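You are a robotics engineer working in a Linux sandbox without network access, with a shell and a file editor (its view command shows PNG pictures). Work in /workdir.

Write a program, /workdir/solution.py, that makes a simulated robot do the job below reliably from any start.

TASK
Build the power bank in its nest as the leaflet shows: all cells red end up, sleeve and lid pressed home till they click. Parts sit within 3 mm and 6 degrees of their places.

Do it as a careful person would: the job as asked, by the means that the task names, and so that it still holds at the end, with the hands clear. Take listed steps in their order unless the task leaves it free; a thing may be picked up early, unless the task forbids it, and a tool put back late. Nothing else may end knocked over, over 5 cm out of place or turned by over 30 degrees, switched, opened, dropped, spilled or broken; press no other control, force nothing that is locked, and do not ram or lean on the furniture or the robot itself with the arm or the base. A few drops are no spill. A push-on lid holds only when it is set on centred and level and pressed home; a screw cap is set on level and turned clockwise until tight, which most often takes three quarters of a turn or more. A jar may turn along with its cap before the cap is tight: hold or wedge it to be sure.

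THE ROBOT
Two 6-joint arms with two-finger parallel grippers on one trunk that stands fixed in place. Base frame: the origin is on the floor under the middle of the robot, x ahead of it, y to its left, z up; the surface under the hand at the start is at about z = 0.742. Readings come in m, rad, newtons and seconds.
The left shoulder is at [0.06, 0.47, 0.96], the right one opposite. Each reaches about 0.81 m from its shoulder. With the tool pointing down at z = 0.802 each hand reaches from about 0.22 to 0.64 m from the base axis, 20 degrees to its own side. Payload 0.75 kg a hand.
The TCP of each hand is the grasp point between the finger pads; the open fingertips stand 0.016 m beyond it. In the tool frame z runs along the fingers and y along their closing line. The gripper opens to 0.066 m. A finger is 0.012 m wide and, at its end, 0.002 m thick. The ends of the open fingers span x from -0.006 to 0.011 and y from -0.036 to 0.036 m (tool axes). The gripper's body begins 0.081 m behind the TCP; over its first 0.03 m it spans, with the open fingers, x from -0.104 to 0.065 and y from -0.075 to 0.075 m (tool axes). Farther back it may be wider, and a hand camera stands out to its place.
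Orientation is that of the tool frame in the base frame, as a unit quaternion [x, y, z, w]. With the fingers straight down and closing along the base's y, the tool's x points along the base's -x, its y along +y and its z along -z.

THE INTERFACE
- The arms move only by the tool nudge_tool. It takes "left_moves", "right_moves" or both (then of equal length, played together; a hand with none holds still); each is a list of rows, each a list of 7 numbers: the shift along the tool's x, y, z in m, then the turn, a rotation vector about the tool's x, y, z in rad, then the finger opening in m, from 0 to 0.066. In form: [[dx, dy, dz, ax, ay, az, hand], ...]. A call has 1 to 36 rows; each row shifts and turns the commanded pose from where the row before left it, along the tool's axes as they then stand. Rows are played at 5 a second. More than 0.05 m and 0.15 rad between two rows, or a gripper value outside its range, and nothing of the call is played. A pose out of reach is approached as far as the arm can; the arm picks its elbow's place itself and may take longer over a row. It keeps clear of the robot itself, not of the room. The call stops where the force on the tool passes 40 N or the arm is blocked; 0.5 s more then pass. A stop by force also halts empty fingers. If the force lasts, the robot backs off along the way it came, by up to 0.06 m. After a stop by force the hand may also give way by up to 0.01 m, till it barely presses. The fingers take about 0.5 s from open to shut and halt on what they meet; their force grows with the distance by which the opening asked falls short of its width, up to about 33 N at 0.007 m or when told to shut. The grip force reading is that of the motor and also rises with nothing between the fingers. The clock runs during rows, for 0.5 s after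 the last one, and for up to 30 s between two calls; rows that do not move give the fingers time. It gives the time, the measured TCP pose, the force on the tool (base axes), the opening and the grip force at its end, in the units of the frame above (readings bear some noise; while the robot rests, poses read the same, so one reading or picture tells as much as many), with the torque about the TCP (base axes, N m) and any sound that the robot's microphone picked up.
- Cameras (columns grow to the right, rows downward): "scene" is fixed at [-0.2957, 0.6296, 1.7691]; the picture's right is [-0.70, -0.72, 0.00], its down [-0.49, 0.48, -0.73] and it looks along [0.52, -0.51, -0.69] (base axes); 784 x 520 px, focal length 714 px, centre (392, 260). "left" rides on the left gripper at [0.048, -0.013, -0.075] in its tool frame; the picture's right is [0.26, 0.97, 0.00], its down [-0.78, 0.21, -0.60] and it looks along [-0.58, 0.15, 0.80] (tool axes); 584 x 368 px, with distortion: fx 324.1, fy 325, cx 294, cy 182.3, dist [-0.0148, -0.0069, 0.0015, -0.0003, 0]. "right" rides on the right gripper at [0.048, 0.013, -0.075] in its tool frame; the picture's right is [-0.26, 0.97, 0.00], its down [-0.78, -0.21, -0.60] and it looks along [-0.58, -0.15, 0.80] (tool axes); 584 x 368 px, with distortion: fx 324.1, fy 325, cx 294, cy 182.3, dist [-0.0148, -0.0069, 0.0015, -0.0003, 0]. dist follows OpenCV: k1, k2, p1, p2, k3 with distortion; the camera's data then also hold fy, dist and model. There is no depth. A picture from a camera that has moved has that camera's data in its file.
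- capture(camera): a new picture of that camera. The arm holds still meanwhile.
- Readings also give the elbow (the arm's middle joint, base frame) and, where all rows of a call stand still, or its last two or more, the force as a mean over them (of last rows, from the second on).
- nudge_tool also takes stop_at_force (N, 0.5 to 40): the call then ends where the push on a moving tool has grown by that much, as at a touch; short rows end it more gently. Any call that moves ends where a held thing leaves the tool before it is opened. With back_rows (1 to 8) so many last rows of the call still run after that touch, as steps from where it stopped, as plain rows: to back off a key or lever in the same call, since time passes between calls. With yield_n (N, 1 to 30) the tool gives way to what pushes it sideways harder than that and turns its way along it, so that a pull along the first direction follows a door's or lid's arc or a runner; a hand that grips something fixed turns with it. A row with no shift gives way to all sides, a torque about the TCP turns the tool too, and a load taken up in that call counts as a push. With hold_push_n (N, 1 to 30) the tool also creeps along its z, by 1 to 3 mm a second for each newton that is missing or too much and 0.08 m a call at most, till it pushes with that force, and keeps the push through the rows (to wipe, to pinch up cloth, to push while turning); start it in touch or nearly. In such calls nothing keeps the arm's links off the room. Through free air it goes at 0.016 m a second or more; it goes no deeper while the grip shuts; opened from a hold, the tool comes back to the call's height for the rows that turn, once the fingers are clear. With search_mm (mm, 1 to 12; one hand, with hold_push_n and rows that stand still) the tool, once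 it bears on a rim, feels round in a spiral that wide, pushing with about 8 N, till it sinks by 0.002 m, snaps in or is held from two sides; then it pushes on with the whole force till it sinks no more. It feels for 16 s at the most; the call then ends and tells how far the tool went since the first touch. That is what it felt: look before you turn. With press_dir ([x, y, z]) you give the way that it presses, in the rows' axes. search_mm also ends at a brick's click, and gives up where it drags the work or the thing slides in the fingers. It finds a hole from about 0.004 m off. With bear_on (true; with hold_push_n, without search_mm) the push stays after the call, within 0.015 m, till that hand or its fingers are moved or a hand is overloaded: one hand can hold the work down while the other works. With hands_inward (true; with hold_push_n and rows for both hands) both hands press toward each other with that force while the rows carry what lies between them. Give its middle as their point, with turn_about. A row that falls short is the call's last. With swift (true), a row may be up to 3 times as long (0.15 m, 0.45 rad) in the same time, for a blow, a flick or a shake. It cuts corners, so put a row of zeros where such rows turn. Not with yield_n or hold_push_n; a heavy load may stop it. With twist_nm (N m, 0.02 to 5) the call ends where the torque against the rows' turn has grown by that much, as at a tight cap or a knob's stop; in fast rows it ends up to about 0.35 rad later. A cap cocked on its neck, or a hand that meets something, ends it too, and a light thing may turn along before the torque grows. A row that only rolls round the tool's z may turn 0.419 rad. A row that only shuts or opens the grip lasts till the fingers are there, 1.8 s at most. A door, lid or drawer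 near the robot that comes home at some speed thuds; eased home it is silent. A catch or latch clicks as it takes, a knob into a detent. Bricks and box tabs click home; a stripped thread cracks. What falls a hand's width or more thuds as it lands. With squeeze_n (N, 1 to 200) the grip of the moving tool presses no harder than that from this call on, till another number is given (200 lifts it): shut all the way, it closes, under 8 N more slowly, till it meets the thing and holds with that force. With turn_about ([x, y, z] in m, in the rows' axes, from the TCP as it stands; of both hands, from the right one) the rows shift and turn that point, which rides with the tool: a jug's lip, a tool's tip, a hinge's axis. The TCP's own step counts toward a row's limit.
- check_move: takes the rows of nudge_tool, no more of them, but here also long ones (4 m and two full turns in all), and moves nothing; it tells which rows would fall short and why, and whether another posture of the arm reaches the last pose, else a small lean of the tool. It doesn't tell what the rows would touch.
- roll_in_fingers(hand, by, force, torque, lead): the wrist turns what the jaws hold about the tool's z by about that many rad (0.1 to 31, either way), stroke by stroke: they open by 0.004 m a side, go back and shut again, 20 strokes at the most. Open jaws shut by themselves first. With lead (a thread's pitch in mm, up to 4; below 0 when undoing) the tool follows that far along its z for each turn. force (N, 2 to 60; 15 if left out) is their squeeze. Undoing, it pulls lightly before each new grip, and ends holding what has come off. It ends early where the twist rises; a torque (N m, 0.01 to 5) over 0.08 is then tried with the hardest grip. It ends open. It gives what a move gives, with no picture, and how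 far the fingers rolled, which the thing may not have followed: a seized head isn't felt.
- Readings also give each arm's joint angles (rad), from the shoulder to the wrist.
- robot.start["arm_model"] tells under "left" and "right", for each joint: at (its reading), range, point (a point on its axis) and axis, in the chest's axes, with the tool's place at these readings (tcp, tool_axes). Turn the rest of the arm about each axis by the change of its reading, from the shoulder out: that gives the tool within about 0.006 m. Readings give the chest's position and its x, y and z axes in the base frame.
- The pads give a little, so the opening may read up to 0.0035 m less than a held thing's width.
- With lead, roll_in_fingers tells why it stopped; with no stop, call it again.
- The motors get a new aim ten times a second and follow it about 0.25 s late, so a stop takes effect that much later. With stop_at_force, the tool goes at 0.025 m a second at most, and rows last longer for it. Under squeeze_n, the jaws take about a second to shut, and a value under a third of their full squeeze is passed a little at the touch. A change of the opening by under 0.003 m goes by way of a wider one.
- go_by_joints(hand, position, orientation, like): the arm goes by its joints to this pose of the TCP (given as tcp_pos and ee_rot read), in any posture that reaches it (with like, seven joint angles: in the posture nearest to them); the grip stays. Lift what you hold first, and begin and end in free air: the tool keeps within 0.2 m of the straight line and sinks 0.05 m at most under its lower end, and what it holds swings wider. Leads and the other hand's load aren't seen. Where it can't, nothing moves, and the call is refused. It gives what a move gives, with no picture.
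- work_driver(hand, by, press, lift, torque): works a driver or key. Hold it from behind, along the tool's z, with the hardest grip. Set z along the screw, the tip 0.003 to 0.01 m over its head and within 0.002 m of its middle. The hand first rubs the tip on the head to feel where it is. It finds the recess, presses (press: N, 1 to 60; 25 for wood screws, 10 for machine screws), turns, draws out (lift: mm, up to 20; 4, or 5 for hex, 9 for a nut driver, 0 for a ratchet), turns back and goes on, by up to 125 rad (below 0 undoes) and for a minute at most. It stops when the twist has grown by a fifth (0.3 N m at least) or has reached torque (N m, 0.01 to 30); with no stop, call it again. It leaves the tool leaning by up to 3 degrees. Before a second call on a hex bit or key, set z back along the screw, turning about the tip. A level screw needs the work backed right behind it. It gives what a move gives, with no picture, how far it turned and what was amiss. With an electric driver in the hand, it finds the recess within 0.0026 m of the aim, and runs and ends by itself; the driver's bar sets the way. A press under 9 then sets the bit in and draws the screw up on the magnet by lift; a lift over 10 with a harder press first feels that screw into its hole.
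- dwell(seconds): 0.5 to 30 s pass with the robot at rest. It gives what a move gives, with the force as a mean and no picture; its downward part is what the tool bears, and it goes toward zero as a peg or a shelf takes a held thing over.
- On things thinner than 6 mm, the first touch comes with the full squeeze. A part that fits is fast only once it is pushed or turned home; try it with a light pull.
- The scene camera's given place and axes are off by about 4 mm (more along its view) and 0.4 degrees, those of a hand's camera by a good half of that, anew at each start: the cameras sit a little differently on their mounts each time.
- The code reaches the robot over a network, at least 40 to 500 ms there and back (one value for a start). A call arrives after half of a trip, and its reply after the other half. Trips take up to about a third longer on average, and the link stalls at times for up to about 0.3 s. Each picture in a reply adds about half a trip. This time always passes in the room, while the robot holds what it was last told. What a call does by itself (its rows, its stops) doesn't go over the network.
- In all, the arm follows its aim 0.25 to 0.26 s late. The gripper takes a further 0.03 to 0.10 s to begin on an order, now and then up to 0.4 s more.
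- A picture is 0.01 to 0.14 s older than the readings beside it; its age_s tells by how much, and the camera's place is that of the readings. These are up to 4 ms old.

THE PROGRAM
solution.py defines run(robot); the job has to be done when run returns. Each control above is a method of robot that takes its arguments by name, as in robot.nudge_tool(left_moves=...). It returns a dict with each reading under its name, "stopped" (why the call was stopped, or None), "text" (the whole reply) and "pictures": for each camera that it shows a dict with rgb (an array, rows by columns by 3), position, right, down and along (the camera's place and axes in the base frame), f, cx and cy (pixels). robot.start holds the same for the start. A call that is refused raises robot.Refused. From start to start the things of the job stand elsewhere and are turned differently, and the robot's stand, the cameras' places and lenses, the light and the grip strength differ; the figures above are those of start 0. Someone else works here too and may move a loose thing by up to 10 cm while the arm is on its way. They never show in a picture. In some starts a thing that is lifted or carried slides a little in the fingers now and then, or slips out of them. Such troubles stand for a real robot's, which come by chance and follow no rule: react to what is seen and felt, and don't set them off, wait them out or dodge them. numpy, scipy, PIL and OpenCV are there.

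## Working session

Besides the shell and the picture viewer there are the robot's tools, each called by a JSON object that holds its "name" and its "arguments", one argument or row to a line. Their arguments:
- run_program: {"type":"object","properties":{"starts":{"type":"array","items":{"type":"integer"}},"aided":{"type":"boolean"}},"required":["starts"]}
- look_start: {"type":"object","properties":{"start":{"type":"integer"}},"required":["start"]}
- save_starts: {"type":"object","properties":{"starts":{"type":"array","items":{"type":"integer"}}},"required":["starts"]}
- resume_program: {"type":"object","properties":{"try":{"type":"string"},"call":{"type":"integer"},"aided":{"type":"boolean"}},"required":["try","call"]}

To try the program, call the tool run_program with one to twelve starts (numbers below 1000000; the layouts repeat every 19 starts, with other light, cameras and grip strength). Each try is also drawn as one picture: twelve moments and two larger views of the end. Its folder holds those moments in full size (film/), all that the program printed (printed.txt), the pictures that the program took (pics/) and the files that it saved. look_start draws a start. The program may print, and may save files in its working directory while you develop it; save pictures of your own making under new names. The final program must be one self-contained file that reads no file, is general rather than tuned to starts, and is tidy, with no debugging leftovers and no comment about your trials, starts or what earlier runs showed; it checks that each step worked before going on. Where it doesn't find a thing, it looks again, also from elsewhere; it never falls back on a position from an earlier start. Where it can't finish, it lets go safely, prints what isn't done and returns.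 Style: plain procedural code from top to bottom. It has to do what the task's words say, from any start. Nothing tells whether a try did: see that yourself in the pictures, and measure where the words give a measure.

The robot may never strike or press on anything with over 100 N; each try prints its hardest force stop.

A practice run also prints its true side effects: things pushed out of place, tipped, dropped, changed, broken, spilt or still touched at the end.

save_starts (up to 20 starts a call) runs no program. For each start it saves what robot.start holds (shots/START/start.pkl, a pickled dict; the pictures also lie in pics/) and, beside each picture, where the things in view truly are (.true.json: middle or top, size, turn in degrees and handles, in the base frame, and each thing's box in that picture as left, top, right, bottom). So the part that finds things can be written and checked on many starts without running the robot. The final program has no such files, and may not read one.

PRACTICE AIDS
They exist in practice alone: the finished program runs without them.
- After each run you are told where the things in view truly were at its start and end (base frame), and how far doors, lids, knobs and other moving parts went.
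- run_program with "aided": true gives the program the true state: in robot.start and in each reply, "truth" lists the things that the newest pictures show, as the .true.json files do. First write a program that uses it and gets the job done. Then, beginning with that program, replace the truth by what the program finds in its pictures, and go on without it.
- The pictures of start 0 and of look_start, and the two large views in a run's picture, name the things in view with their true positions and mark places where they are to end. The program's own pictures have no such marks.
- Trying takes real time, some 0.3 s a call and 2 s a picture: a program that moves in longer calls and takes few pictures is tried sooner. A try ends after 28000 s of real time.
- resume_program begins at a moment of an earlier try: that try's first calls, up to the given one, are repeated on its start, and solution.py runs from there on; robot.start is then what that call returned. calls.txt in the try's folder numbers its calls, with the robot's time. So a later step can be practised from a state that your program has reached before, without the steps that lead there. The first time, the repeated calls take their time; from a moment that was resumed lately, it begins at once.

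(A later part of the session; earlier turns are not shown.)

```bash
cd /workdir; ls; wc -l src/*.py; ls runs | tail -20; cat dev/mk.sh; cat dev/h2.py
```

```text
bak
dev
pics
runs
shots
solution.py
src
start0
v
    86 src/a_geom.py
   150 src/b_shape.py
   185 src/c_parts.py
    68 src/d_kin.py
   196 src/e_vision.py
   127 src/f_belief.py
   124 src/g_motion.py
    50 src/h_look.py
   137 src/i_room.py
   144 src/j_plan.py
   333 src/l_find.py
   184 src/m_search.py
   221 src/n_handle.py
   298 src/o_main.py
  2303 total
022_start34
022_start36
023_start0
023_start1
023_start2
023_start4
024_start1
025_start1
026_start1
027_start2
028_start2
029_start0
029_start1
029_start3
029_start5
029_start7
029_start8
030_start2
031_start4
032_start6
#!/bin/bash
cd /workdir; cat src/*.py "$@" > solution.py; python -m pyflakes solution.py 2>/dev/null; python -c "import ast;ast.parse(open('solution.py').read())"
import pickle,time,traceback
np.set_printoptions(precision=2,suppress=True,linewidth=200)
SC=np.repeat([MM,DEG],3)
LOG=[];VIEWS=[];STATE=None;JOB=[];SUM=[]
f1=lambda v,s=1e3:' '.join('%.1f'%(x*s) for x in v)
_out=open('dbg.txt','w')
def D(*a):
    j=JOB[0] if JOB else None
    print(f'[{j.robot.n if j else 0}]',*a,file=_out,flush=True)
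_print=print
def print(*a,**k):
    if not k: D('!!',*a)
    _print(*a,**k)
_steer=steer
def steer(job,arm,miss,sink,free=False):
    LOG.append((arm.hand,arm.aim.copy(),arm.joints.copy(),miss,bearing(arm)));D('      ',f1(miss),'p %.1f'%(bearing(arm)*1e3),'s %.1f'%(sink*1e3),'F' if free else '',f1((arm.aim-arm.joints)[:3]));_steer(job,arm,miss,sink,free)
_look=look
def look(job,arm,things):
    before={t.name:t.pose for t in things};v=_look(job,arm,things)
    VIEWS.append(Record(tag='',hand=arm.hand,jpg=cv2.imencode('.jpg',v.rgb,[1,97,cv2.IMWRITE_JPEG_SAMPLING_FACTOR,cv2.IMWRITE_JPEG_SAMPLING_FACTOR_444])[1],stated=v.stated,pose=v.pose,focal=v.focal,centre=v.centre,dist=v.dist,faint=v.faint,joints=arm.joints,gap=arm.gap,tool=tool_pose(arm),tint=arm.tint,mount=arm.mount,poses={t.name:pose_of(t) for t in known(job)},held=[t.name for t in job.things if t.holder],fits={n:f and (f.support,f.shown) for n,f in v.fits.items()}))
    D(f'  look{len(VIEWS)-1}{arm.hand[0]}:',' '.join(f'{n}{"" if f.counts else "?"} {f.support:.2f}/{f.shown:.1f}/{size(job.named[n].pose[:3,3]-before[n][:3,3])*1e3:.1f}' for n,f in v.fits.items() if f))
    return v
def where(t): return f'{t.name} at {f1(middle_of(t))} yaw {yaw_of(pose_of(t))/DEG:.0f} tilt {tilt_of(pose_of(t))/DEG:.0f}'
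_lose=lose
def lose(job,t): D('  LOSE',where(t));_lose(job,t)
_discover=discover
def discover(job,view):
    b={t.name for t in known(job)};_discover(job,view)
    for t in known(job):
        if t.name not in b: D('  FOUND',where(t));VIEWS[-1].poses[t.name]=t.pose;VIEWS[-1].fits[t.name]=None
_face=face
def face(job,target,d,thing=None):
    a=_face(job,target,d,thing);D('  face',f1(target),thing and thing.name,a and a.hand);return a
_way_for=way_for
def way_for(job,t,to_seat,ob=None):
    t0=time.process_time();leg=_way_for(job,t,to_seat,ob)
    D('  way',t.name,'held' if t.holder else '','seat' if to_seat else 'aside','free' if ob else '',leg and f'{leg.arm.hand} cost {leg.cost:.1f} final {leg.final} tilt {np.arccos(-leg.tool[2,2])/DEG:.0f} camup {leg.tool[2,0]>0} tip {f1(apply(leg.grip,TIP))} lift {leg.place.lift*1e3:.0f} to {f1(pose_at(leg.place)[:3,3])}','t %.1f'%(time.process_time()-t0));return leg
_carry=carry
def carry(job,leg):
    D('==',where(leg.thing),leg.arm.hand,'final',leg.final,'t %.0f'%job.reply['t']);SUM.append(leg.thing.name.replace('ell ','')+('' if leg.place.base else '~'));_carry(job,leg)
_pick_up=pick_up
def pick_up(job,arm,t,grip):
    _pick_up(job,arm,t,grip);D('  held',f1(step_between(inv(grip),t.pose)/SC,1),'gap',arm.gap)
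_put_down=put_down
def put_down(job,arm,t,place,spin):
    _put_down(job,arm,t,place,spin);D('  at',f1(step_between(pose_at(place)@spin,pose_of(t))/SC,1),'lift',place.lift,'p %.1f'%(bearing(arm)*1e3))
_slide=slide
def slide(job,t,shift):
    D('== slide',where(t),f1(shift));SUM.append('slide');return _slide(job,t,shift)
_afs=allow_for_swing
def allow_for_swing(job,v,t):
    b=t.pose;_afs(job,v,t)
    if t.pose is not b: D('  SWUNG',f1(step_between(b,t.pose)/SC,1))
_track=track
def track(job,v,t,bl):
    f=_track(job,v,t,bl)
    if t.holder and t.slot and f and VIEWS: VIEWS[-1].poses[t.name]=pose_of(t);VIEWS[-1].fits[t.name]=(f.support,f.shown);D(f'    load {f.support:.2f}/{f.shown:.1f}',f.counts)
    return f
_sits_in=sits_in
def sits_in(t,T,place):
    r=_sits_in(t,T,place);D('  sits',r,f1(step_between(pose_at(place),T)/SC,1));return r
_get_ready=get_ready
def get_ready(job):
    checkpoint(job);_get_ready(job)
class Counted:
    def __init__(s,r,n=0): s.r=r;s.n=n;s.start=r.start;s.Refused=r.Refused
    def __getattr__(s,k):
        f=getattr(s.r,k)
        def g(**kw):
            s.n+=1
            try: r=f(**kw)
            except s.Refused as e: D('   REFUSED',k,e);raise
            if r.get('heard'): D('   heard',r['heard'])
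            if r.get('stopped'): D('   STOP',r['stopped'],'|',r['text'][:300].replace('\n',' '))
            elif 'reach' in r.get('text',''): D('   TEXT',r['text'][:300].replace('\n',' '))
            return r
        return g
_begin=begin
def checkpoint(job):
    r=job.robot;job.robot=None;rep=job.reply;job.reply={k:v for k,v in rep.items() if k!='pictures'}
    keep=[(t.form,t.cloud) for t in job.things]
    for t in job.things: t.form=t.cloud=None
    pickle.dump(job,open(f'ck_{r.n:04d}.pkl','wb'))
    for t,k in zip(job.things,keep): t.form,t.cloud=k
    job.robot=r;job.reply=rep
def restore(robot):
    import base64,zlib
    job=pickle.loads(zlib.decompress(base64.b85decode(STATE)));job.robot=Counted(robot,STATE_N)
    for t in job.things:
        vars(t).update(vars(KINDS.get(t.kind) or kind(leaflet_shape(),'pale')))
        for k,x in dict(fallen=False,lay=False,ends_seen=1).items(): vars(t).setdefault(k,x)
    return job
def begin(robot):
    JOB.append(_begin(Counted(robot)));return JOB[0]
_run=run
def run(robot):
    try:
        if STATE:
            job=restore(robot);JOB.append(job);left=list(ORDER)[sum(t.built for t in job.things):]
            while left and build_in(job,left[0]): left.pop(0)
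            finish(job);print('left',left)
        else: _run(robot)
    except Exception: print(traceback.format_exc()[-900:])
    finally:
        job=JOB[0];print(' '.join(SUM),'| calls',job.robot.n,'views',len(VIEWS),'cpu %.0f'%time.process_time());job.robot=None;job.reply=None
        pickle.dump((job,LOG,VIEWS),open('log.pkl','wb'))
```

```bash
cd /workdir; cat src/a_geom.py src/b_shape.py src/c_parts.py src/d_kin.py
```

```text
import contextlib
import itertools
from functools import lru_cache
from types import SimpleNamespace as Record

import cv2
import numpy as np
from scipy.linalg import block_diag
from scipy.spatial import ConvexHull
from scipy.spatial.transform import Rotation

# ----------------------------------------------------------------------------
# Geometry. Poses are 4 x 4 matrices in the base frame, lengths are in metres.
# ----------------------------------------------------------------------------

MM = 0.001
DEG = np.pi / 180
UP = np.array([0.0, 0.0, 1.0])


def unit(v):
    v = np.asarray(v, float)
    return v / np.maximum(np.linalg.norm(v, axis=-1, keepdims=True), 1e-12)


def turn(rotvec):
    return cv2.Rodrigues(np.asarray(rotvec, float))[0]


def rotvec_of(R):
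    return Rotation.from_matrix(R).as_rotvec()


def pose(position=(0, 0, 0), R=np.eye(3)):
    T = np.eye(4)
    T[:3, :3], T[:3, 3] = R, position
    return T


def level(position, yaw=0.0):
    return pose(position, turn(UP * yaw))


def inv(T):
    return pose(-T[:3, :3].T @ T[:3, 3], T[:3, :3].T)


def apply(T, points):
    return np.asarray(points) @ T[:3, :3].T + T[:3, 3]


def moved(T, step):
    """T shifted by step[:3] and turned about its own origin by step[3:], in base axes."""
    step = np.r_[step, 0, 0, 0][:6]
    return pose(T[:3, 3] + step[:3], turn(step[3:]) @ T[:3, :3])


def raised(T, height):
    """Takes one pose or a stack of them."""
    T = np.array(T)
    T[..., 2, 3] += height
    return T


def step_between(A, B):
    return np.r_[B[:3, 3] - A[:3, 3], rotvec_of(B[:3, :3] @ A[:3, :3].T)]


def yaw_of(T):
    return np.arctan2(T[1, 0], T[0, 0])


def tilt_of(T):
    return np.arccos(np.clip(T[2, 2], -1, 1))


def wrap(angle):
    return (angle + np.pi) % (2 * np.pi) - np.pi


def size(v):
    return float(np.linalg.norm(v))


def some_of(rows, count):
    return rows[np.linspace(0, len(rows) - 1, min(len(rows), count)).astype(int)]
# ----------------------------------------------------------------------------
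# Shapes. A shape is a list of pieces, given in millimetres: edges that show in
# a picture, and convex solids that hide what lies behind them. The origin is
# the middle of the underside, and x runs along the long side.
# ----------------------------------------------------------------------------

BRIGHTER, DARKER, EITHER = 1, -1, 0
CORNERS = ((1, 1), (-1, 1), (-1, -1), (1, -1))


def rim(x, y, length, width, radius, z, inside=EITHER, weight=1.0):
    """The level outline of a rounded rectangle; `inside` tells how it looks against the outside."""
    hx, hy = length / 2 - radius, width / 2 - radius
    points, normals = [], []
    for k, (sx, sy) in enumerate(CORNERS):
        corner = np.array([x + sx * hx, y + sy * hy])
        if radius > 1.4:
            n = int(radius * 0.6 + 1.5)
            for a in (k + (np.arange(n) + 0.5) / n) * np.pi / 2:
                normals.append(np.array([np.cos(a), np.sin(a)]))
                points.append(corner + radius * normals[-1])
        side = np.array([x, y]) + np.array(CORNERS[(k + 1) % 4]) * (hx, hy) - corner
        normal = np.array([-np.sin(k * np.pi / 2), np.cos(k * np.pi / 2)])
        n = int(size(side) / 2.3 + 0.3)
        for s in (np.arange(n) + 0.8) / (n + 0.6):
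            normals.append(normal)
            points.append(corner + radius * normal + s * side)
    P, N = np.array(points), np.array(normals)
    one = np.ones(len(P))
    return [("edges", np.c_[P * MM, z * MM * one, -N[:, 1], N[:, 0], 0 * one, -N, 0 * one,
                            inside * one, weight * one])]


def ring(x, y, diameter, z, inside=EITHER, weight=1.0):
    return rim(x, y, diameter, diameter, diameter / 2, z, inside, weight)


def hull(corners):
    """The convex solid spanned by some corners: its planes, and the corners themselves."""
    corners = np.array(corners) * MM
    planes = np.unique(ConvexHull(corners).equations.round(6), axis=0)
    return [("solid", (planes * (1, 1, 1, -1), corners))]


def solid(x, y, length, width, radius, z0, z1):
    """An upright prism over a rounded rectangle."""
    n = 0 if radius <= 0 else 4 if 2 * radius >= width else 1
    corners = [(x + sx * (length / 2 - radius) + radius * np.cos(a),
                y + sy * (width / 2 - radius) + radius * np.sin(a), z)
               for k, (sx, sy) in enumerate(CORNERS) for z in (z0, z1)
               for a in (k + np.linspace(0, 1, n + 1)) * np.pi / 2]
    return hull(np.unique(np.round(corners, 6), axis=0))


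def line(start, end, inward, inside=EITHER, weight=1.0):
    start, end = np.array(start, float), np.array(end, float)
    n = int(size(end - start) / 2.3 + 1)
    rows = np.tile(np.r_[start, unit(end - start), unit(inward), inside, weight], (n, 1))
    rows[:, :3] = (start + np.outer((np.arange(n) + 0.8) / (n + 0.6), end - start)) * MM
    return [("edges", rows)]


def walls(length, width, thickness, z0, z1, radius=0.0):
    """Four walls, by their outer size."""
    pieces = []
    for s in (1, -1):
        pieces += solid(s * (length - thickness) / 2, 0, thickness, width - radius, 0, z0, z1)
        pieces += solid(0, s * (width - thickness) / 2, length - radius, thickness, 0, z0, z1)
    return pieces


def flanks(x, y, length, width, radius, z0, z1, inside=EITHER, weight=1.0):
    """The two upright outlines of a prism, which depend on where it is seen from."""
    return [("flanks", np.r_[np.array([x, y, length, width, radius, z0, z1]) * MM, inside, weight])]


def underside(pieces):
    """Edges that count only where the shape is seen from below."""
    return [("under", rows) for _, rows in pieces]


def cloud_on(form):
    """Points that cover the faces of a shape's solids."""
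    pitch, points = max(4 * MM, form["radius"] / 30), [form["corners"]]
    for corners in form["solids"]:
        for a, b, c in corners[ConvexHull(corners).simplices]:
            n = int(max(size(b - a), size(c - a), size(c - b)) / pitch) + 1
            i, j = np.triu_indices(n + 1)
            points.append(a + np.outer(i / n, b - a) + np.outer(1 - j / n, c - a))
    points = np.vstack(points)
    return points[np.unique(np.floor(points / pitch), axis=0, return_index=True)[1]]


def shape(pieces):
    """Gathers pieces into arrays. An edge row is: point, tangent, inward, inside, weight."""
    of = {kind: [data for k, data in pieces if k == kind] for kind in ("edges", "under", "solid", "flanks")}
    solids = [corners for _, corners in of["solid"]]
    corners = np.vstack(solids)
    middle = (corners.min(axis=0) + corners.max(axis=0)) / 2
    return {"edges": np.vstack(of["edges"] or [np.zeros((0, 11))]), "under": of["under"], "flanks": of["flanks"],
            "planes": np.vstack([planes for planes, _ in of["solid"]]),
            "first": np.cumsum([0] + [len(planes) for planes, _ in of["solid"][:-1]]),
            "solids": solids, "corners": corners, "low": corners.min(axis=0), "high": corners.max(axis=0),
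            "middle": middle, "radius": np.linalg.norm(corners - middle, axis=1).max()}


def edges_seen_from(form, eye):
    """A shape's edge rows together with its flanks as they stand for an eye in the shape's frame."""
    rows = [form["edges"]] + (form["under"] if eye[2] < 20 * MM else [])
    for x, y, length, width, radius, z0, z1, inside, weight in form["flanks"]:
        centres = (x, y) + np.array(CORNERS) * (length / 2 - radius, width / 2 - radius) - eye[:2]
        away = np.linalg.norm(centres, axis=1)
        ahead = np.arctan2(y - eye[1], x - eye[0])
        n = int((z1 - z0) / (2.3 * MM) + 0.3)
        if size((x, y) - eye[:2]) < 0.55 * np.hypot(length, width) or n == 0:
            continue
        for side in (1, -1):
            bearing = wrap(np.arctan2(centres[:, 1], centres[:, 0]) - ahead)
            bearing += side * np.arcsin(np.minimum(radius / away, 1))
            k = np.argmax(side * bearing)
            normal = side * np.array([-np.sin(ahead + bearing[k]), np.cos(ahead + bearing[k])])
            row = np.r_[eye[:2] + centres[k] + radius * normal, 0, UP, -normal, 0, inside, weight]
            rows.append(np.tile(row, (n, 1)))
            rows[-1][:, 2] = z0 + (z1 - z0) * (np.arange(n) + 0.8) / (n + 0.6)
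    return np.vstack(rows)


def resting(form, R):
    """The pose in which a shape that is turned by R rests on the ground, its middle over the origin."""
    return pose(-np.r_[(R @ form["middle"])[:2], (form["corners"] @ R[2]).min()], R)


def hidden(form, T, eye, points, grow=-0.08 * MM):
    """Which points the shape at T hides from the eye."""
    planes, first = form["planes"], form["first"]
    normals = planes[:, :3] @ T[:3, :3].T
    room = planes[:, 3] + grow - normals @ (eye - T[:3, 3])
    speed = (points - eye) @ normals.T
    at = room / np.where(np.abs(speed) < 1e-12, 1e-12, speed)
    enters = np.maximum.reduceat(np.where(speed < 0, at, 0), first, axis=1)
    leaves = np.minimum.reduceat(np.where(speed >= 0, at, 1), first, axis=1)
    return (np.maximum(enters, 0) < np.minimum(leaves, 1)).any(axis=1)


def distance_to(form, T, points, most=30 * MM):
    """About how near the points come to the shape at T; negative if one lies inside."""
    local = apply(inv(T), points)
    near = local[((local > form["low"] - most) & (local < form["high"] + most)).all(axis=1)]
    outside = near @ form["planes"][:, :3].T - form["planes"][:, 3]
    return np.maximum.reduceat(outside, form["first"], axis=1).min(initial=most)
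# ----------------------------------------------------------------------------
# The kit, the things around it and the gripper, as shapes.
# ----------------------------------------------------------------------------

TABLE, MAT = 0.742, 0.7415
SIDES = (1, -1)
POCKETS = [(x, y) for x in (-22, 0, 22) for y in (-11, 11)]
SWITCH = (0, -11.5)
TIP = np.array([3.6, 0, 16.0]) * MM
TIP_HALF_WIDTH = 4.9 * MM
WIDE_OPEN = 66 * MM


def block(x, y, length, width, radius, z0, z1, inside=EITHER, weight=1.0):
    return solid(x, y, length, width, radius, z0, z1) + rim(x, y, length, width, radius, z1, inside, weight)


def cylinder(diameter, height, weight=1.0):
    radius = diameter / 2
    return (block(0, 0, diameter, diameter, radius, 0, height, EITHER, weight) + ring(0, 0, diameter, 0)
            + flanks(0, 0, diameter, diameter, radius, 0, height))


def board(length, width):
    return block(0, 0, length, width, 2.3, 0, 1.6) + underside(rim(0, 0, length, width, 2.3, 0))


def nest_shape():
    """The nest's origin is the middle of its plate's top; the yellow stripe lies toward -y."""
    pieces = block(0, 0, 110, 92, 5, -6.5, -0.9, BRIGHTER) + rim(0, -40.35, 60.6, 8.3, 0, 0)
    for k in SIDES:
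        pieces += solid(k * 66, 0, 22, 23.5, 0, -6.5, -3.7) + solid(k * 68, 0, 9, 9, 4.5, -3.7, -1)
        pieces += line((k * 77, -11, -3.7), (k * 77, 11, -3.7), (-k, 0, 0), BRIGHTER)
        for m in SIDES:
            pieces += line((k * 57, m * 11.75, -3.7), (k * 76, m * 11.75, -3.7), (0, -m, 0), BRIGHTER)
            pieces += block(k * 41.8, m * 23.65, 4.75, 18.8, 0, 0, 3.2, BRIGHTER, 0.5)
            pieces += block(k * 30.7, m * 30.55, 14.7, 4.75, 0, 0, 3.2, BRIGHTER, 0.5)
    return shape(pieces)


def cap_shape():
    return shape(block(0, 0, 76, 54, 3.5, 0, 7) + rim(0, 0, 76, 54, 3.5, 0, EITHER, 0.5)
                 + rim(0, 0, 72.3, 50.2, 2.2, 13) + rim(0, 0, 69.4, 47.5, 0, 13, DARKER)
                 + rim(0, 0, 69.4, 47.5, 0, 7, BRIGHTER, 0.5) + walls(72.3, 50.2, 1.4, 7, 13, 1))


def green_shape():
    pieces = board(67.5, 45.6)
    for x, y in POCKETS:
        pieces += ring(x, y, 9.5, 2.46, BRIGHTER)
    return shape(pieces)


def cage_shape():
    pieces = (rim(0, 0, 68, 46, 2.5, 36, BRIGHTER) + rim(0, 0, 68, 46, 2.5, 0, BRIGHTER, 0.3)
              + flanks(0, 0, 68, 46, 2.5, 0, 36, BRIGHTER) + walls(68, 46, 2.3, 0, 36, 2)
              + solid(0, 0, 66, 2.6, 0, 0, 36))
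    for x, y in POCKETS:
        pieces += rim(x, y, 19.35, 19.35, 0, 36, DARKER) + underside(rim(x, y, 19.35, 19.35, 0, 0, DARKER))
    for k in SIDES:
        pieces += solid(k * 11, 0, 2.6, 44, 0, 0, 36) + block(k * 11, 0, 4, 4, 2, 36, 79.5, BRIGHTER)
        pieces += flanks(k * 11, 0, 4, 4, 2, 36, 79, EITHER, 0.7)
    return shape(pieces)


def cell_shape():
    return shape(cylinder(18.3, 63.6, 0.5) + block(0, 0, 15.65, 15.65, 7.825, 63.6, 64.5, EITHER, 2)
                 + ring(0, 0, 8, 65))


def blue_shape():
    pieces = board(66, 44)
    for k in SIDES:
        pieces += ring(k * 11, 0, 5.6, 1.6, DARKER, 2) + block(k * 27, 0, 4.9, 36, 0, 1.6, 6.7)
        pieces += rim(k * 27, 0, 4.9, 36, 0, 1.6, DARKER, 0.5) + underside(ring(k * 11, 0, 5.6, 0))
    for x, y in POCKETS:
        pieces += underside(ring(x, y, 9.5, -0.9, BRIGHTER))
    return shape(pieces)


def red_shape():
    pieces = (board(66, 44) + block(-22, -11, 9.5, 9.5, 0, 1.6, 2.4)
              + block(22, -11, 9, 9, 0, 1.6, 5.7) + block(*SWITCH, 7.9, 7.9, 0, 1.6, 3.65, BRIGHTER)
              + block(*SWITCH, 4.8, 4.8, 2.4, 3.65, 7.35, DARKER))
    for k in SIDES:
        pieces += ring(k * 11, 0, 5.55, 1.6, DARKER, 2) + block(k * 19, 12, 14.7, 7.25, 0, 1.6, 10.1, BRIGHTER)
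        pieces += underside(ring(k * 11, 0, 5.55, 0))
    return shape(pieces)


def button_shape():
    return shape(cylinder(12, 10) + block(0, 0, 9.9, 9.9, 4.95, 10, 11.5) + underside(ring(0, 0, 10, 0, DARKER)))


def sleeve_shape():
    return shape(rim(0, 0, 76, 53.9, 4.2, 79.4, BRIGHTER) + rim(0, 0, 72.75, 50.7, 2.7, 79.4, DARKER)
                 + rim(0, 0, 76, 53.9, 4.2, 0, EITHER, 0.7) + flanks(0, 0, 76, 53.9, 4.2, 0, 79.4)
                 + underside(rim(0, 0, 72.75, 50.7, 2.7, 0, DARKER)) + walls(76, 54, 1.6, 0, 79.4, 3))


def lid_shape():
    def holes(z, inside):
        return ring(*SWITCH, 14.5, z, inside) + rim(19, 12, 15.25, 7.8, 0, z, inside) + rim(-19, 12, 15.25, 7.8, 0, z, inside)

    pieces = (block(0, 0, 76, 54, 4.3, 11.4, 13) + holes(13, DARKER) + walls(76, 54, 3.2, 4, 11.4, 3)
              + walls(72.3, 50.2, 1.4, 0, 4, 1))
    pieces += underside(holes(11.3, EITHER) + rim(0, 0, 76, 54, 4.3, 4, EITHER, 0.5) + rim(0, 0, 72.3, 50.2, 2.2, 0, EITHER, 0.3)
                        + rim(0, 0, 69.4, 47.5, 0, 0, DARKER) + rim(0, 0, 69.4, 47.5, 0, 11.3, BRIGHTER, 0.3))
    for k in range(4):
        pieces += ring(14.2 + 4.57 * k, -12, 2.9, 13, BRIGHTER)
    return shape(pieces)


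def stand_shape():
    pieces = block(0, 0, 250, 44, 5, 0, 23)
    for k in range(6):
        pieces += ring(40 * k - 100, 0, 20, 23, DARKER)
    return shape(pieces)


def leaflet_shape():
    """A tent card whose printed face looks toward -y."""
    return shape(hull([(k * 210, y, z) for k in SIDES for y, z in ((-96, 0), (96, 0), (0, 265))]))


def finger_solids(side, gap):
    """A finger's blade and its root, in the tool frame; `gap` is the opening in millimetres."""
    blade = [(-1.3, 0, 16), (8.5, 0, 16), (-1.3, 2.2, 16), (8.5, 2.2, 16), (-26, 6.4, -50), (22, 6.4, -50),
             (-22, 27, -50), (22, 27, -50), (-16, 21.5, -30), (17.8, 21.5, -30)]
    root = [(x, y, z) for x, z in ((-26, -50), (-22, -78), (22, -78), (31, -56), (31, -46), (20, -34))
            for y in (6.4, 28)]
    return [piece for part in (blade, root) for piece in hull([(x, side * (y + gap / 2), z) for x, y, z in part])]


@lru_cache(64)
def jaws_shape(gap):
    pieces = []
    for k in SIDES:
        y = k * gap / 2
        pieces += finger_solids(k, gap)
        pieces += line((-1.3, y - k * 0.1, 16), (-14.05, y + k * 3.35, -20), (0.3, k, 0), DARKER)
        pieces += line((8.52, y + k * 2.2, 16), (14.85, y + k * 15.25, -15), (-1, 0, -0.3), DARKER)
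        pieces += line((-0.3, y - k * 0.1, 16), (7.5, y - k * 0.1, 16), (0, k, -1), DARKER, 2)
    return shape(pieces)


def hand_shape():
    """The gripper without its fingers: rail, camera, front bracket and wrist."""
    return shape(solid(-3, 0, 68, 152, 0, -108, -75) + solid(48, 0, 38, 50, 0, -100, -67)
                 + solid(-82, 0, 74, 52, 0, -145, -94) + solid(-12, 0, 76, 76, 0, -215, -105))


HAND = hand_shape()
DECK = shape(solid(0, 0, 370, 1300, 0, 800, 838) + solid(0, 470, 350, 150, 0, 820, 915)
             + solid(0, -470, 350, 150, 0, 820, 915))


def kind(form, colour, width=0, height=0, tips=(), folds=1, fair=0.6, good=0.75, foot=(-0.5, 1), marks=()):
    """A part's body has this `width` and `height`, and is gripped with the fingertips at one of the
    heights `tips`. It looks the same after 1 / `folds` of a turn. A fit needs a support of `fair` where
    the thing is expected, and of `good` elsewhere. `foot` is its likely height over the mat with the
    doubt of that, and `marks` are points of a telling colour."""
    return Record(form=form, cloud=cloud_on(form), colour=colour, width=width * MM, height=height * MM,
                  tips=np.array(tips) * MM, folds=folds, fair=fair, good=good, foot=np.array(foot) * MM, marks=marks)


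def dots(colour, xs, ys, z):
    return [(colour, np.array([(x, y, z) for x in xs for y in ys]) * MM)]


ROUND = 24
KINDS = {
    "nest": kind(nest_shape(), "grey", good=0.7, foot=(6.4, 0.5), marks=dots("yellow", (-20, 0, 20), (-40.4,), 0)),
    "stand": kind(stand_shape(), "grey", folds=2, good=0.87),
    "cage": kind(cage_shape(), "grey", 46, 36, (18,), 2, good=0.82),
    "lid": kind(lid_shape(), "dark", 54, 13, (5.5,), fair=0.5),
    "green": kind(green_shape(), "green", 45.6, 1.6, (-1.5,), 2, foot=(12, 4)),
    "blue": kind(blue_shape(), "blue", 44, 1.6, (-3, 0, -1.5), 2, good=0.68, foot=(13, 4)),
    "red": kind(red_shape(), "red", 44, 1.6, (-2.5, 0, -1.5), foot=(12, 4)),
    "sleeve": kind(sleeve_shape(), "teal", 54, 79.4, (55, 35), 2, good=0.65),
    "cap": kind(cap_shape(), "dark", 54, 13, (2.5, 4.5), 2, fair=0.42, good=0.62),
    "cell": kind(cell_shape(), "green", 18.3, 65, (52, 44, 34, 16), ROUND, fair=0.5, good=0.66, foot=(1.5, 3),
                 marks=dots("red", (-4.2, 4.2), (-4.2, 4.2), 64.5)),
    "button": kind(button_shape(), "orange", 12, 11.5, (4,), ROUND, fair=0.5, good=0.66),
}
# ----------------------------------------------------------------------------
# Kinematics. Joints: waist, shoulder, elbow, forearm roll, wrist bend, wrist roll.
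# ----------------------------------------------------------------------------

HANDS = ("left", "right")
SHOULDER = {"left": np.array([0.06, 0.47, 0.96]), "right": np.array([0.06, -0.47, 0.96])}
UPPER_ARM, FOREARM, WRIST_TO_TCP, ELBOW_CRANK = 0.30594, 0.3, 0.1997, 0.1974
LOWEST = np.array([-3.054, -1.815, 0.1974, -3.054, -1.832, -3.054])
HIGHEST = np.array([3.054, 1.2217, 3.106, 3.054, 2.199, 3.054])


def about_y(a):
    return np.array([[np.cos(a), 0, np.sin(a)], [0, 1, 0], [-np.sin(a), 0, np.cos(a)]])


def about_z(a):
    return np.array([[np.cos(a), -np.sin(a), 0], [np.sin(a), np.cos(a), 0], [0, 0, 1]])


def chain(hand, q):
    """The tool's pose, and each joint's axis with a point on it."""
    waist = about_z(q[0])
    elbow = SHOULDER[hand] + waist @ about_y(q[1] + ELBOW_CRANK) @ UP * UPPER_ARM
    forearm = waist @ about_y(q[1] + q[2])
    wrist = elbow + forearm[:, 2] * FOREARM
    bent = forearm @ about_z(q[3]) @ about_y(q[4])
    tool = pose(wrist + bent[:, 2] * WRIST_TO_TCP, bent @ about_z(q[5]))
    axes = np.array([UP, waist[:, 1], waist[:, 1], forearm[:, 2], bent[:, 1], bent[:, 2]])
    return tool, axes, np.array([SHOULDER[hand], SHOULDER[hand], elbow, wrist, wrist, wrist])


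def tool_at(hand, q):
    return chain(hand, q)[0]


def jacobian(hand, q):
    tool, axes, points = chain(hand, q)
    return tool, np.c_[np.cross(axes, tool[:3, 3] - points), axes].T


def joints_for(hand, T):
    """The joint angles for a tool pose or a stack of poses, elbow up; NaN where it is too far away."""
    x, y, z = np.moveaxis(T[..., :3, 3] - T[..., :3, 2] * WRIST_TO_TCP - SHOULDER[hand], -1, 0)
    bend = (x * x + y * y + z * z - UPPER_ARM ** 2 - FOREARM ** 2) / (2 * UPPER_ARM * FOREARM)
    bend = np.where(np.abs(bend) <= 1, np.arccos(np.clip(bend, -1, 1)), np.nan)
    lean = np.arctan2(np.hypot(x, y), z) - np.arctan2(FOREARM * np.sin(bend), UPPER_ARM + FOREARM * np.cos(bend))
    waist, pitch = np.arctan2(y, x), lean + bend
    cw, sw, cp, sp = np.cos(waist), np.sin(waist), np.cos(pitch), np.sin(pitch)
    forearm = np.array([[cw * cp, sw * cp, -sp], [-sw, cw, 0 * cw], [cw * sp, sw * sp, cp]])
    R = np.einsum("ij...,...jk->ik...", forearm, T[..., :3, :3])
    return np.stack([waist, lean - ELBOW_CRANK, bend + ELBOW_CRANK, np.arctan2(R[1, 2], R[0, 2]),
                     np.arccos(np.clip(R[2, 2], -1, 1)), np.arctan2(R[2, 1], -R[2, 0])], axis=-1)


def joints_near(hand, q, T, angle_error):
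    """Sharpens coarse joint angles by a reading of the tool's pose."""
    weight = np.repeat([1 / (0.05 * MM), 1 / angle_error], 3)
    for _ in range(2):
        tool, J = jacobian(hand, q)
        q = q + np.linalg.lstsq(np.r_[J * weight[:, None], np.eye(6) / 0.001],
                                np.r_[step_between(tool, T) * weight, np.zeros(6)], rcond=None)[0]
    return q


def joints_read(reply, hand):
    q = np.array(reply[hand + "_joint angles"])[[0, 1, 3, 4, 5, 6]] * ((-1, 1, 1, -1, 1, -1) if hand == "left" else 1)
    T = pose(reply[hand + "_tcp_pos"], Rotation.from_quat(reply[hand + "_ee_rot"]).as_matrix())
    return joints_near(hand, q, T, 0.001)
```

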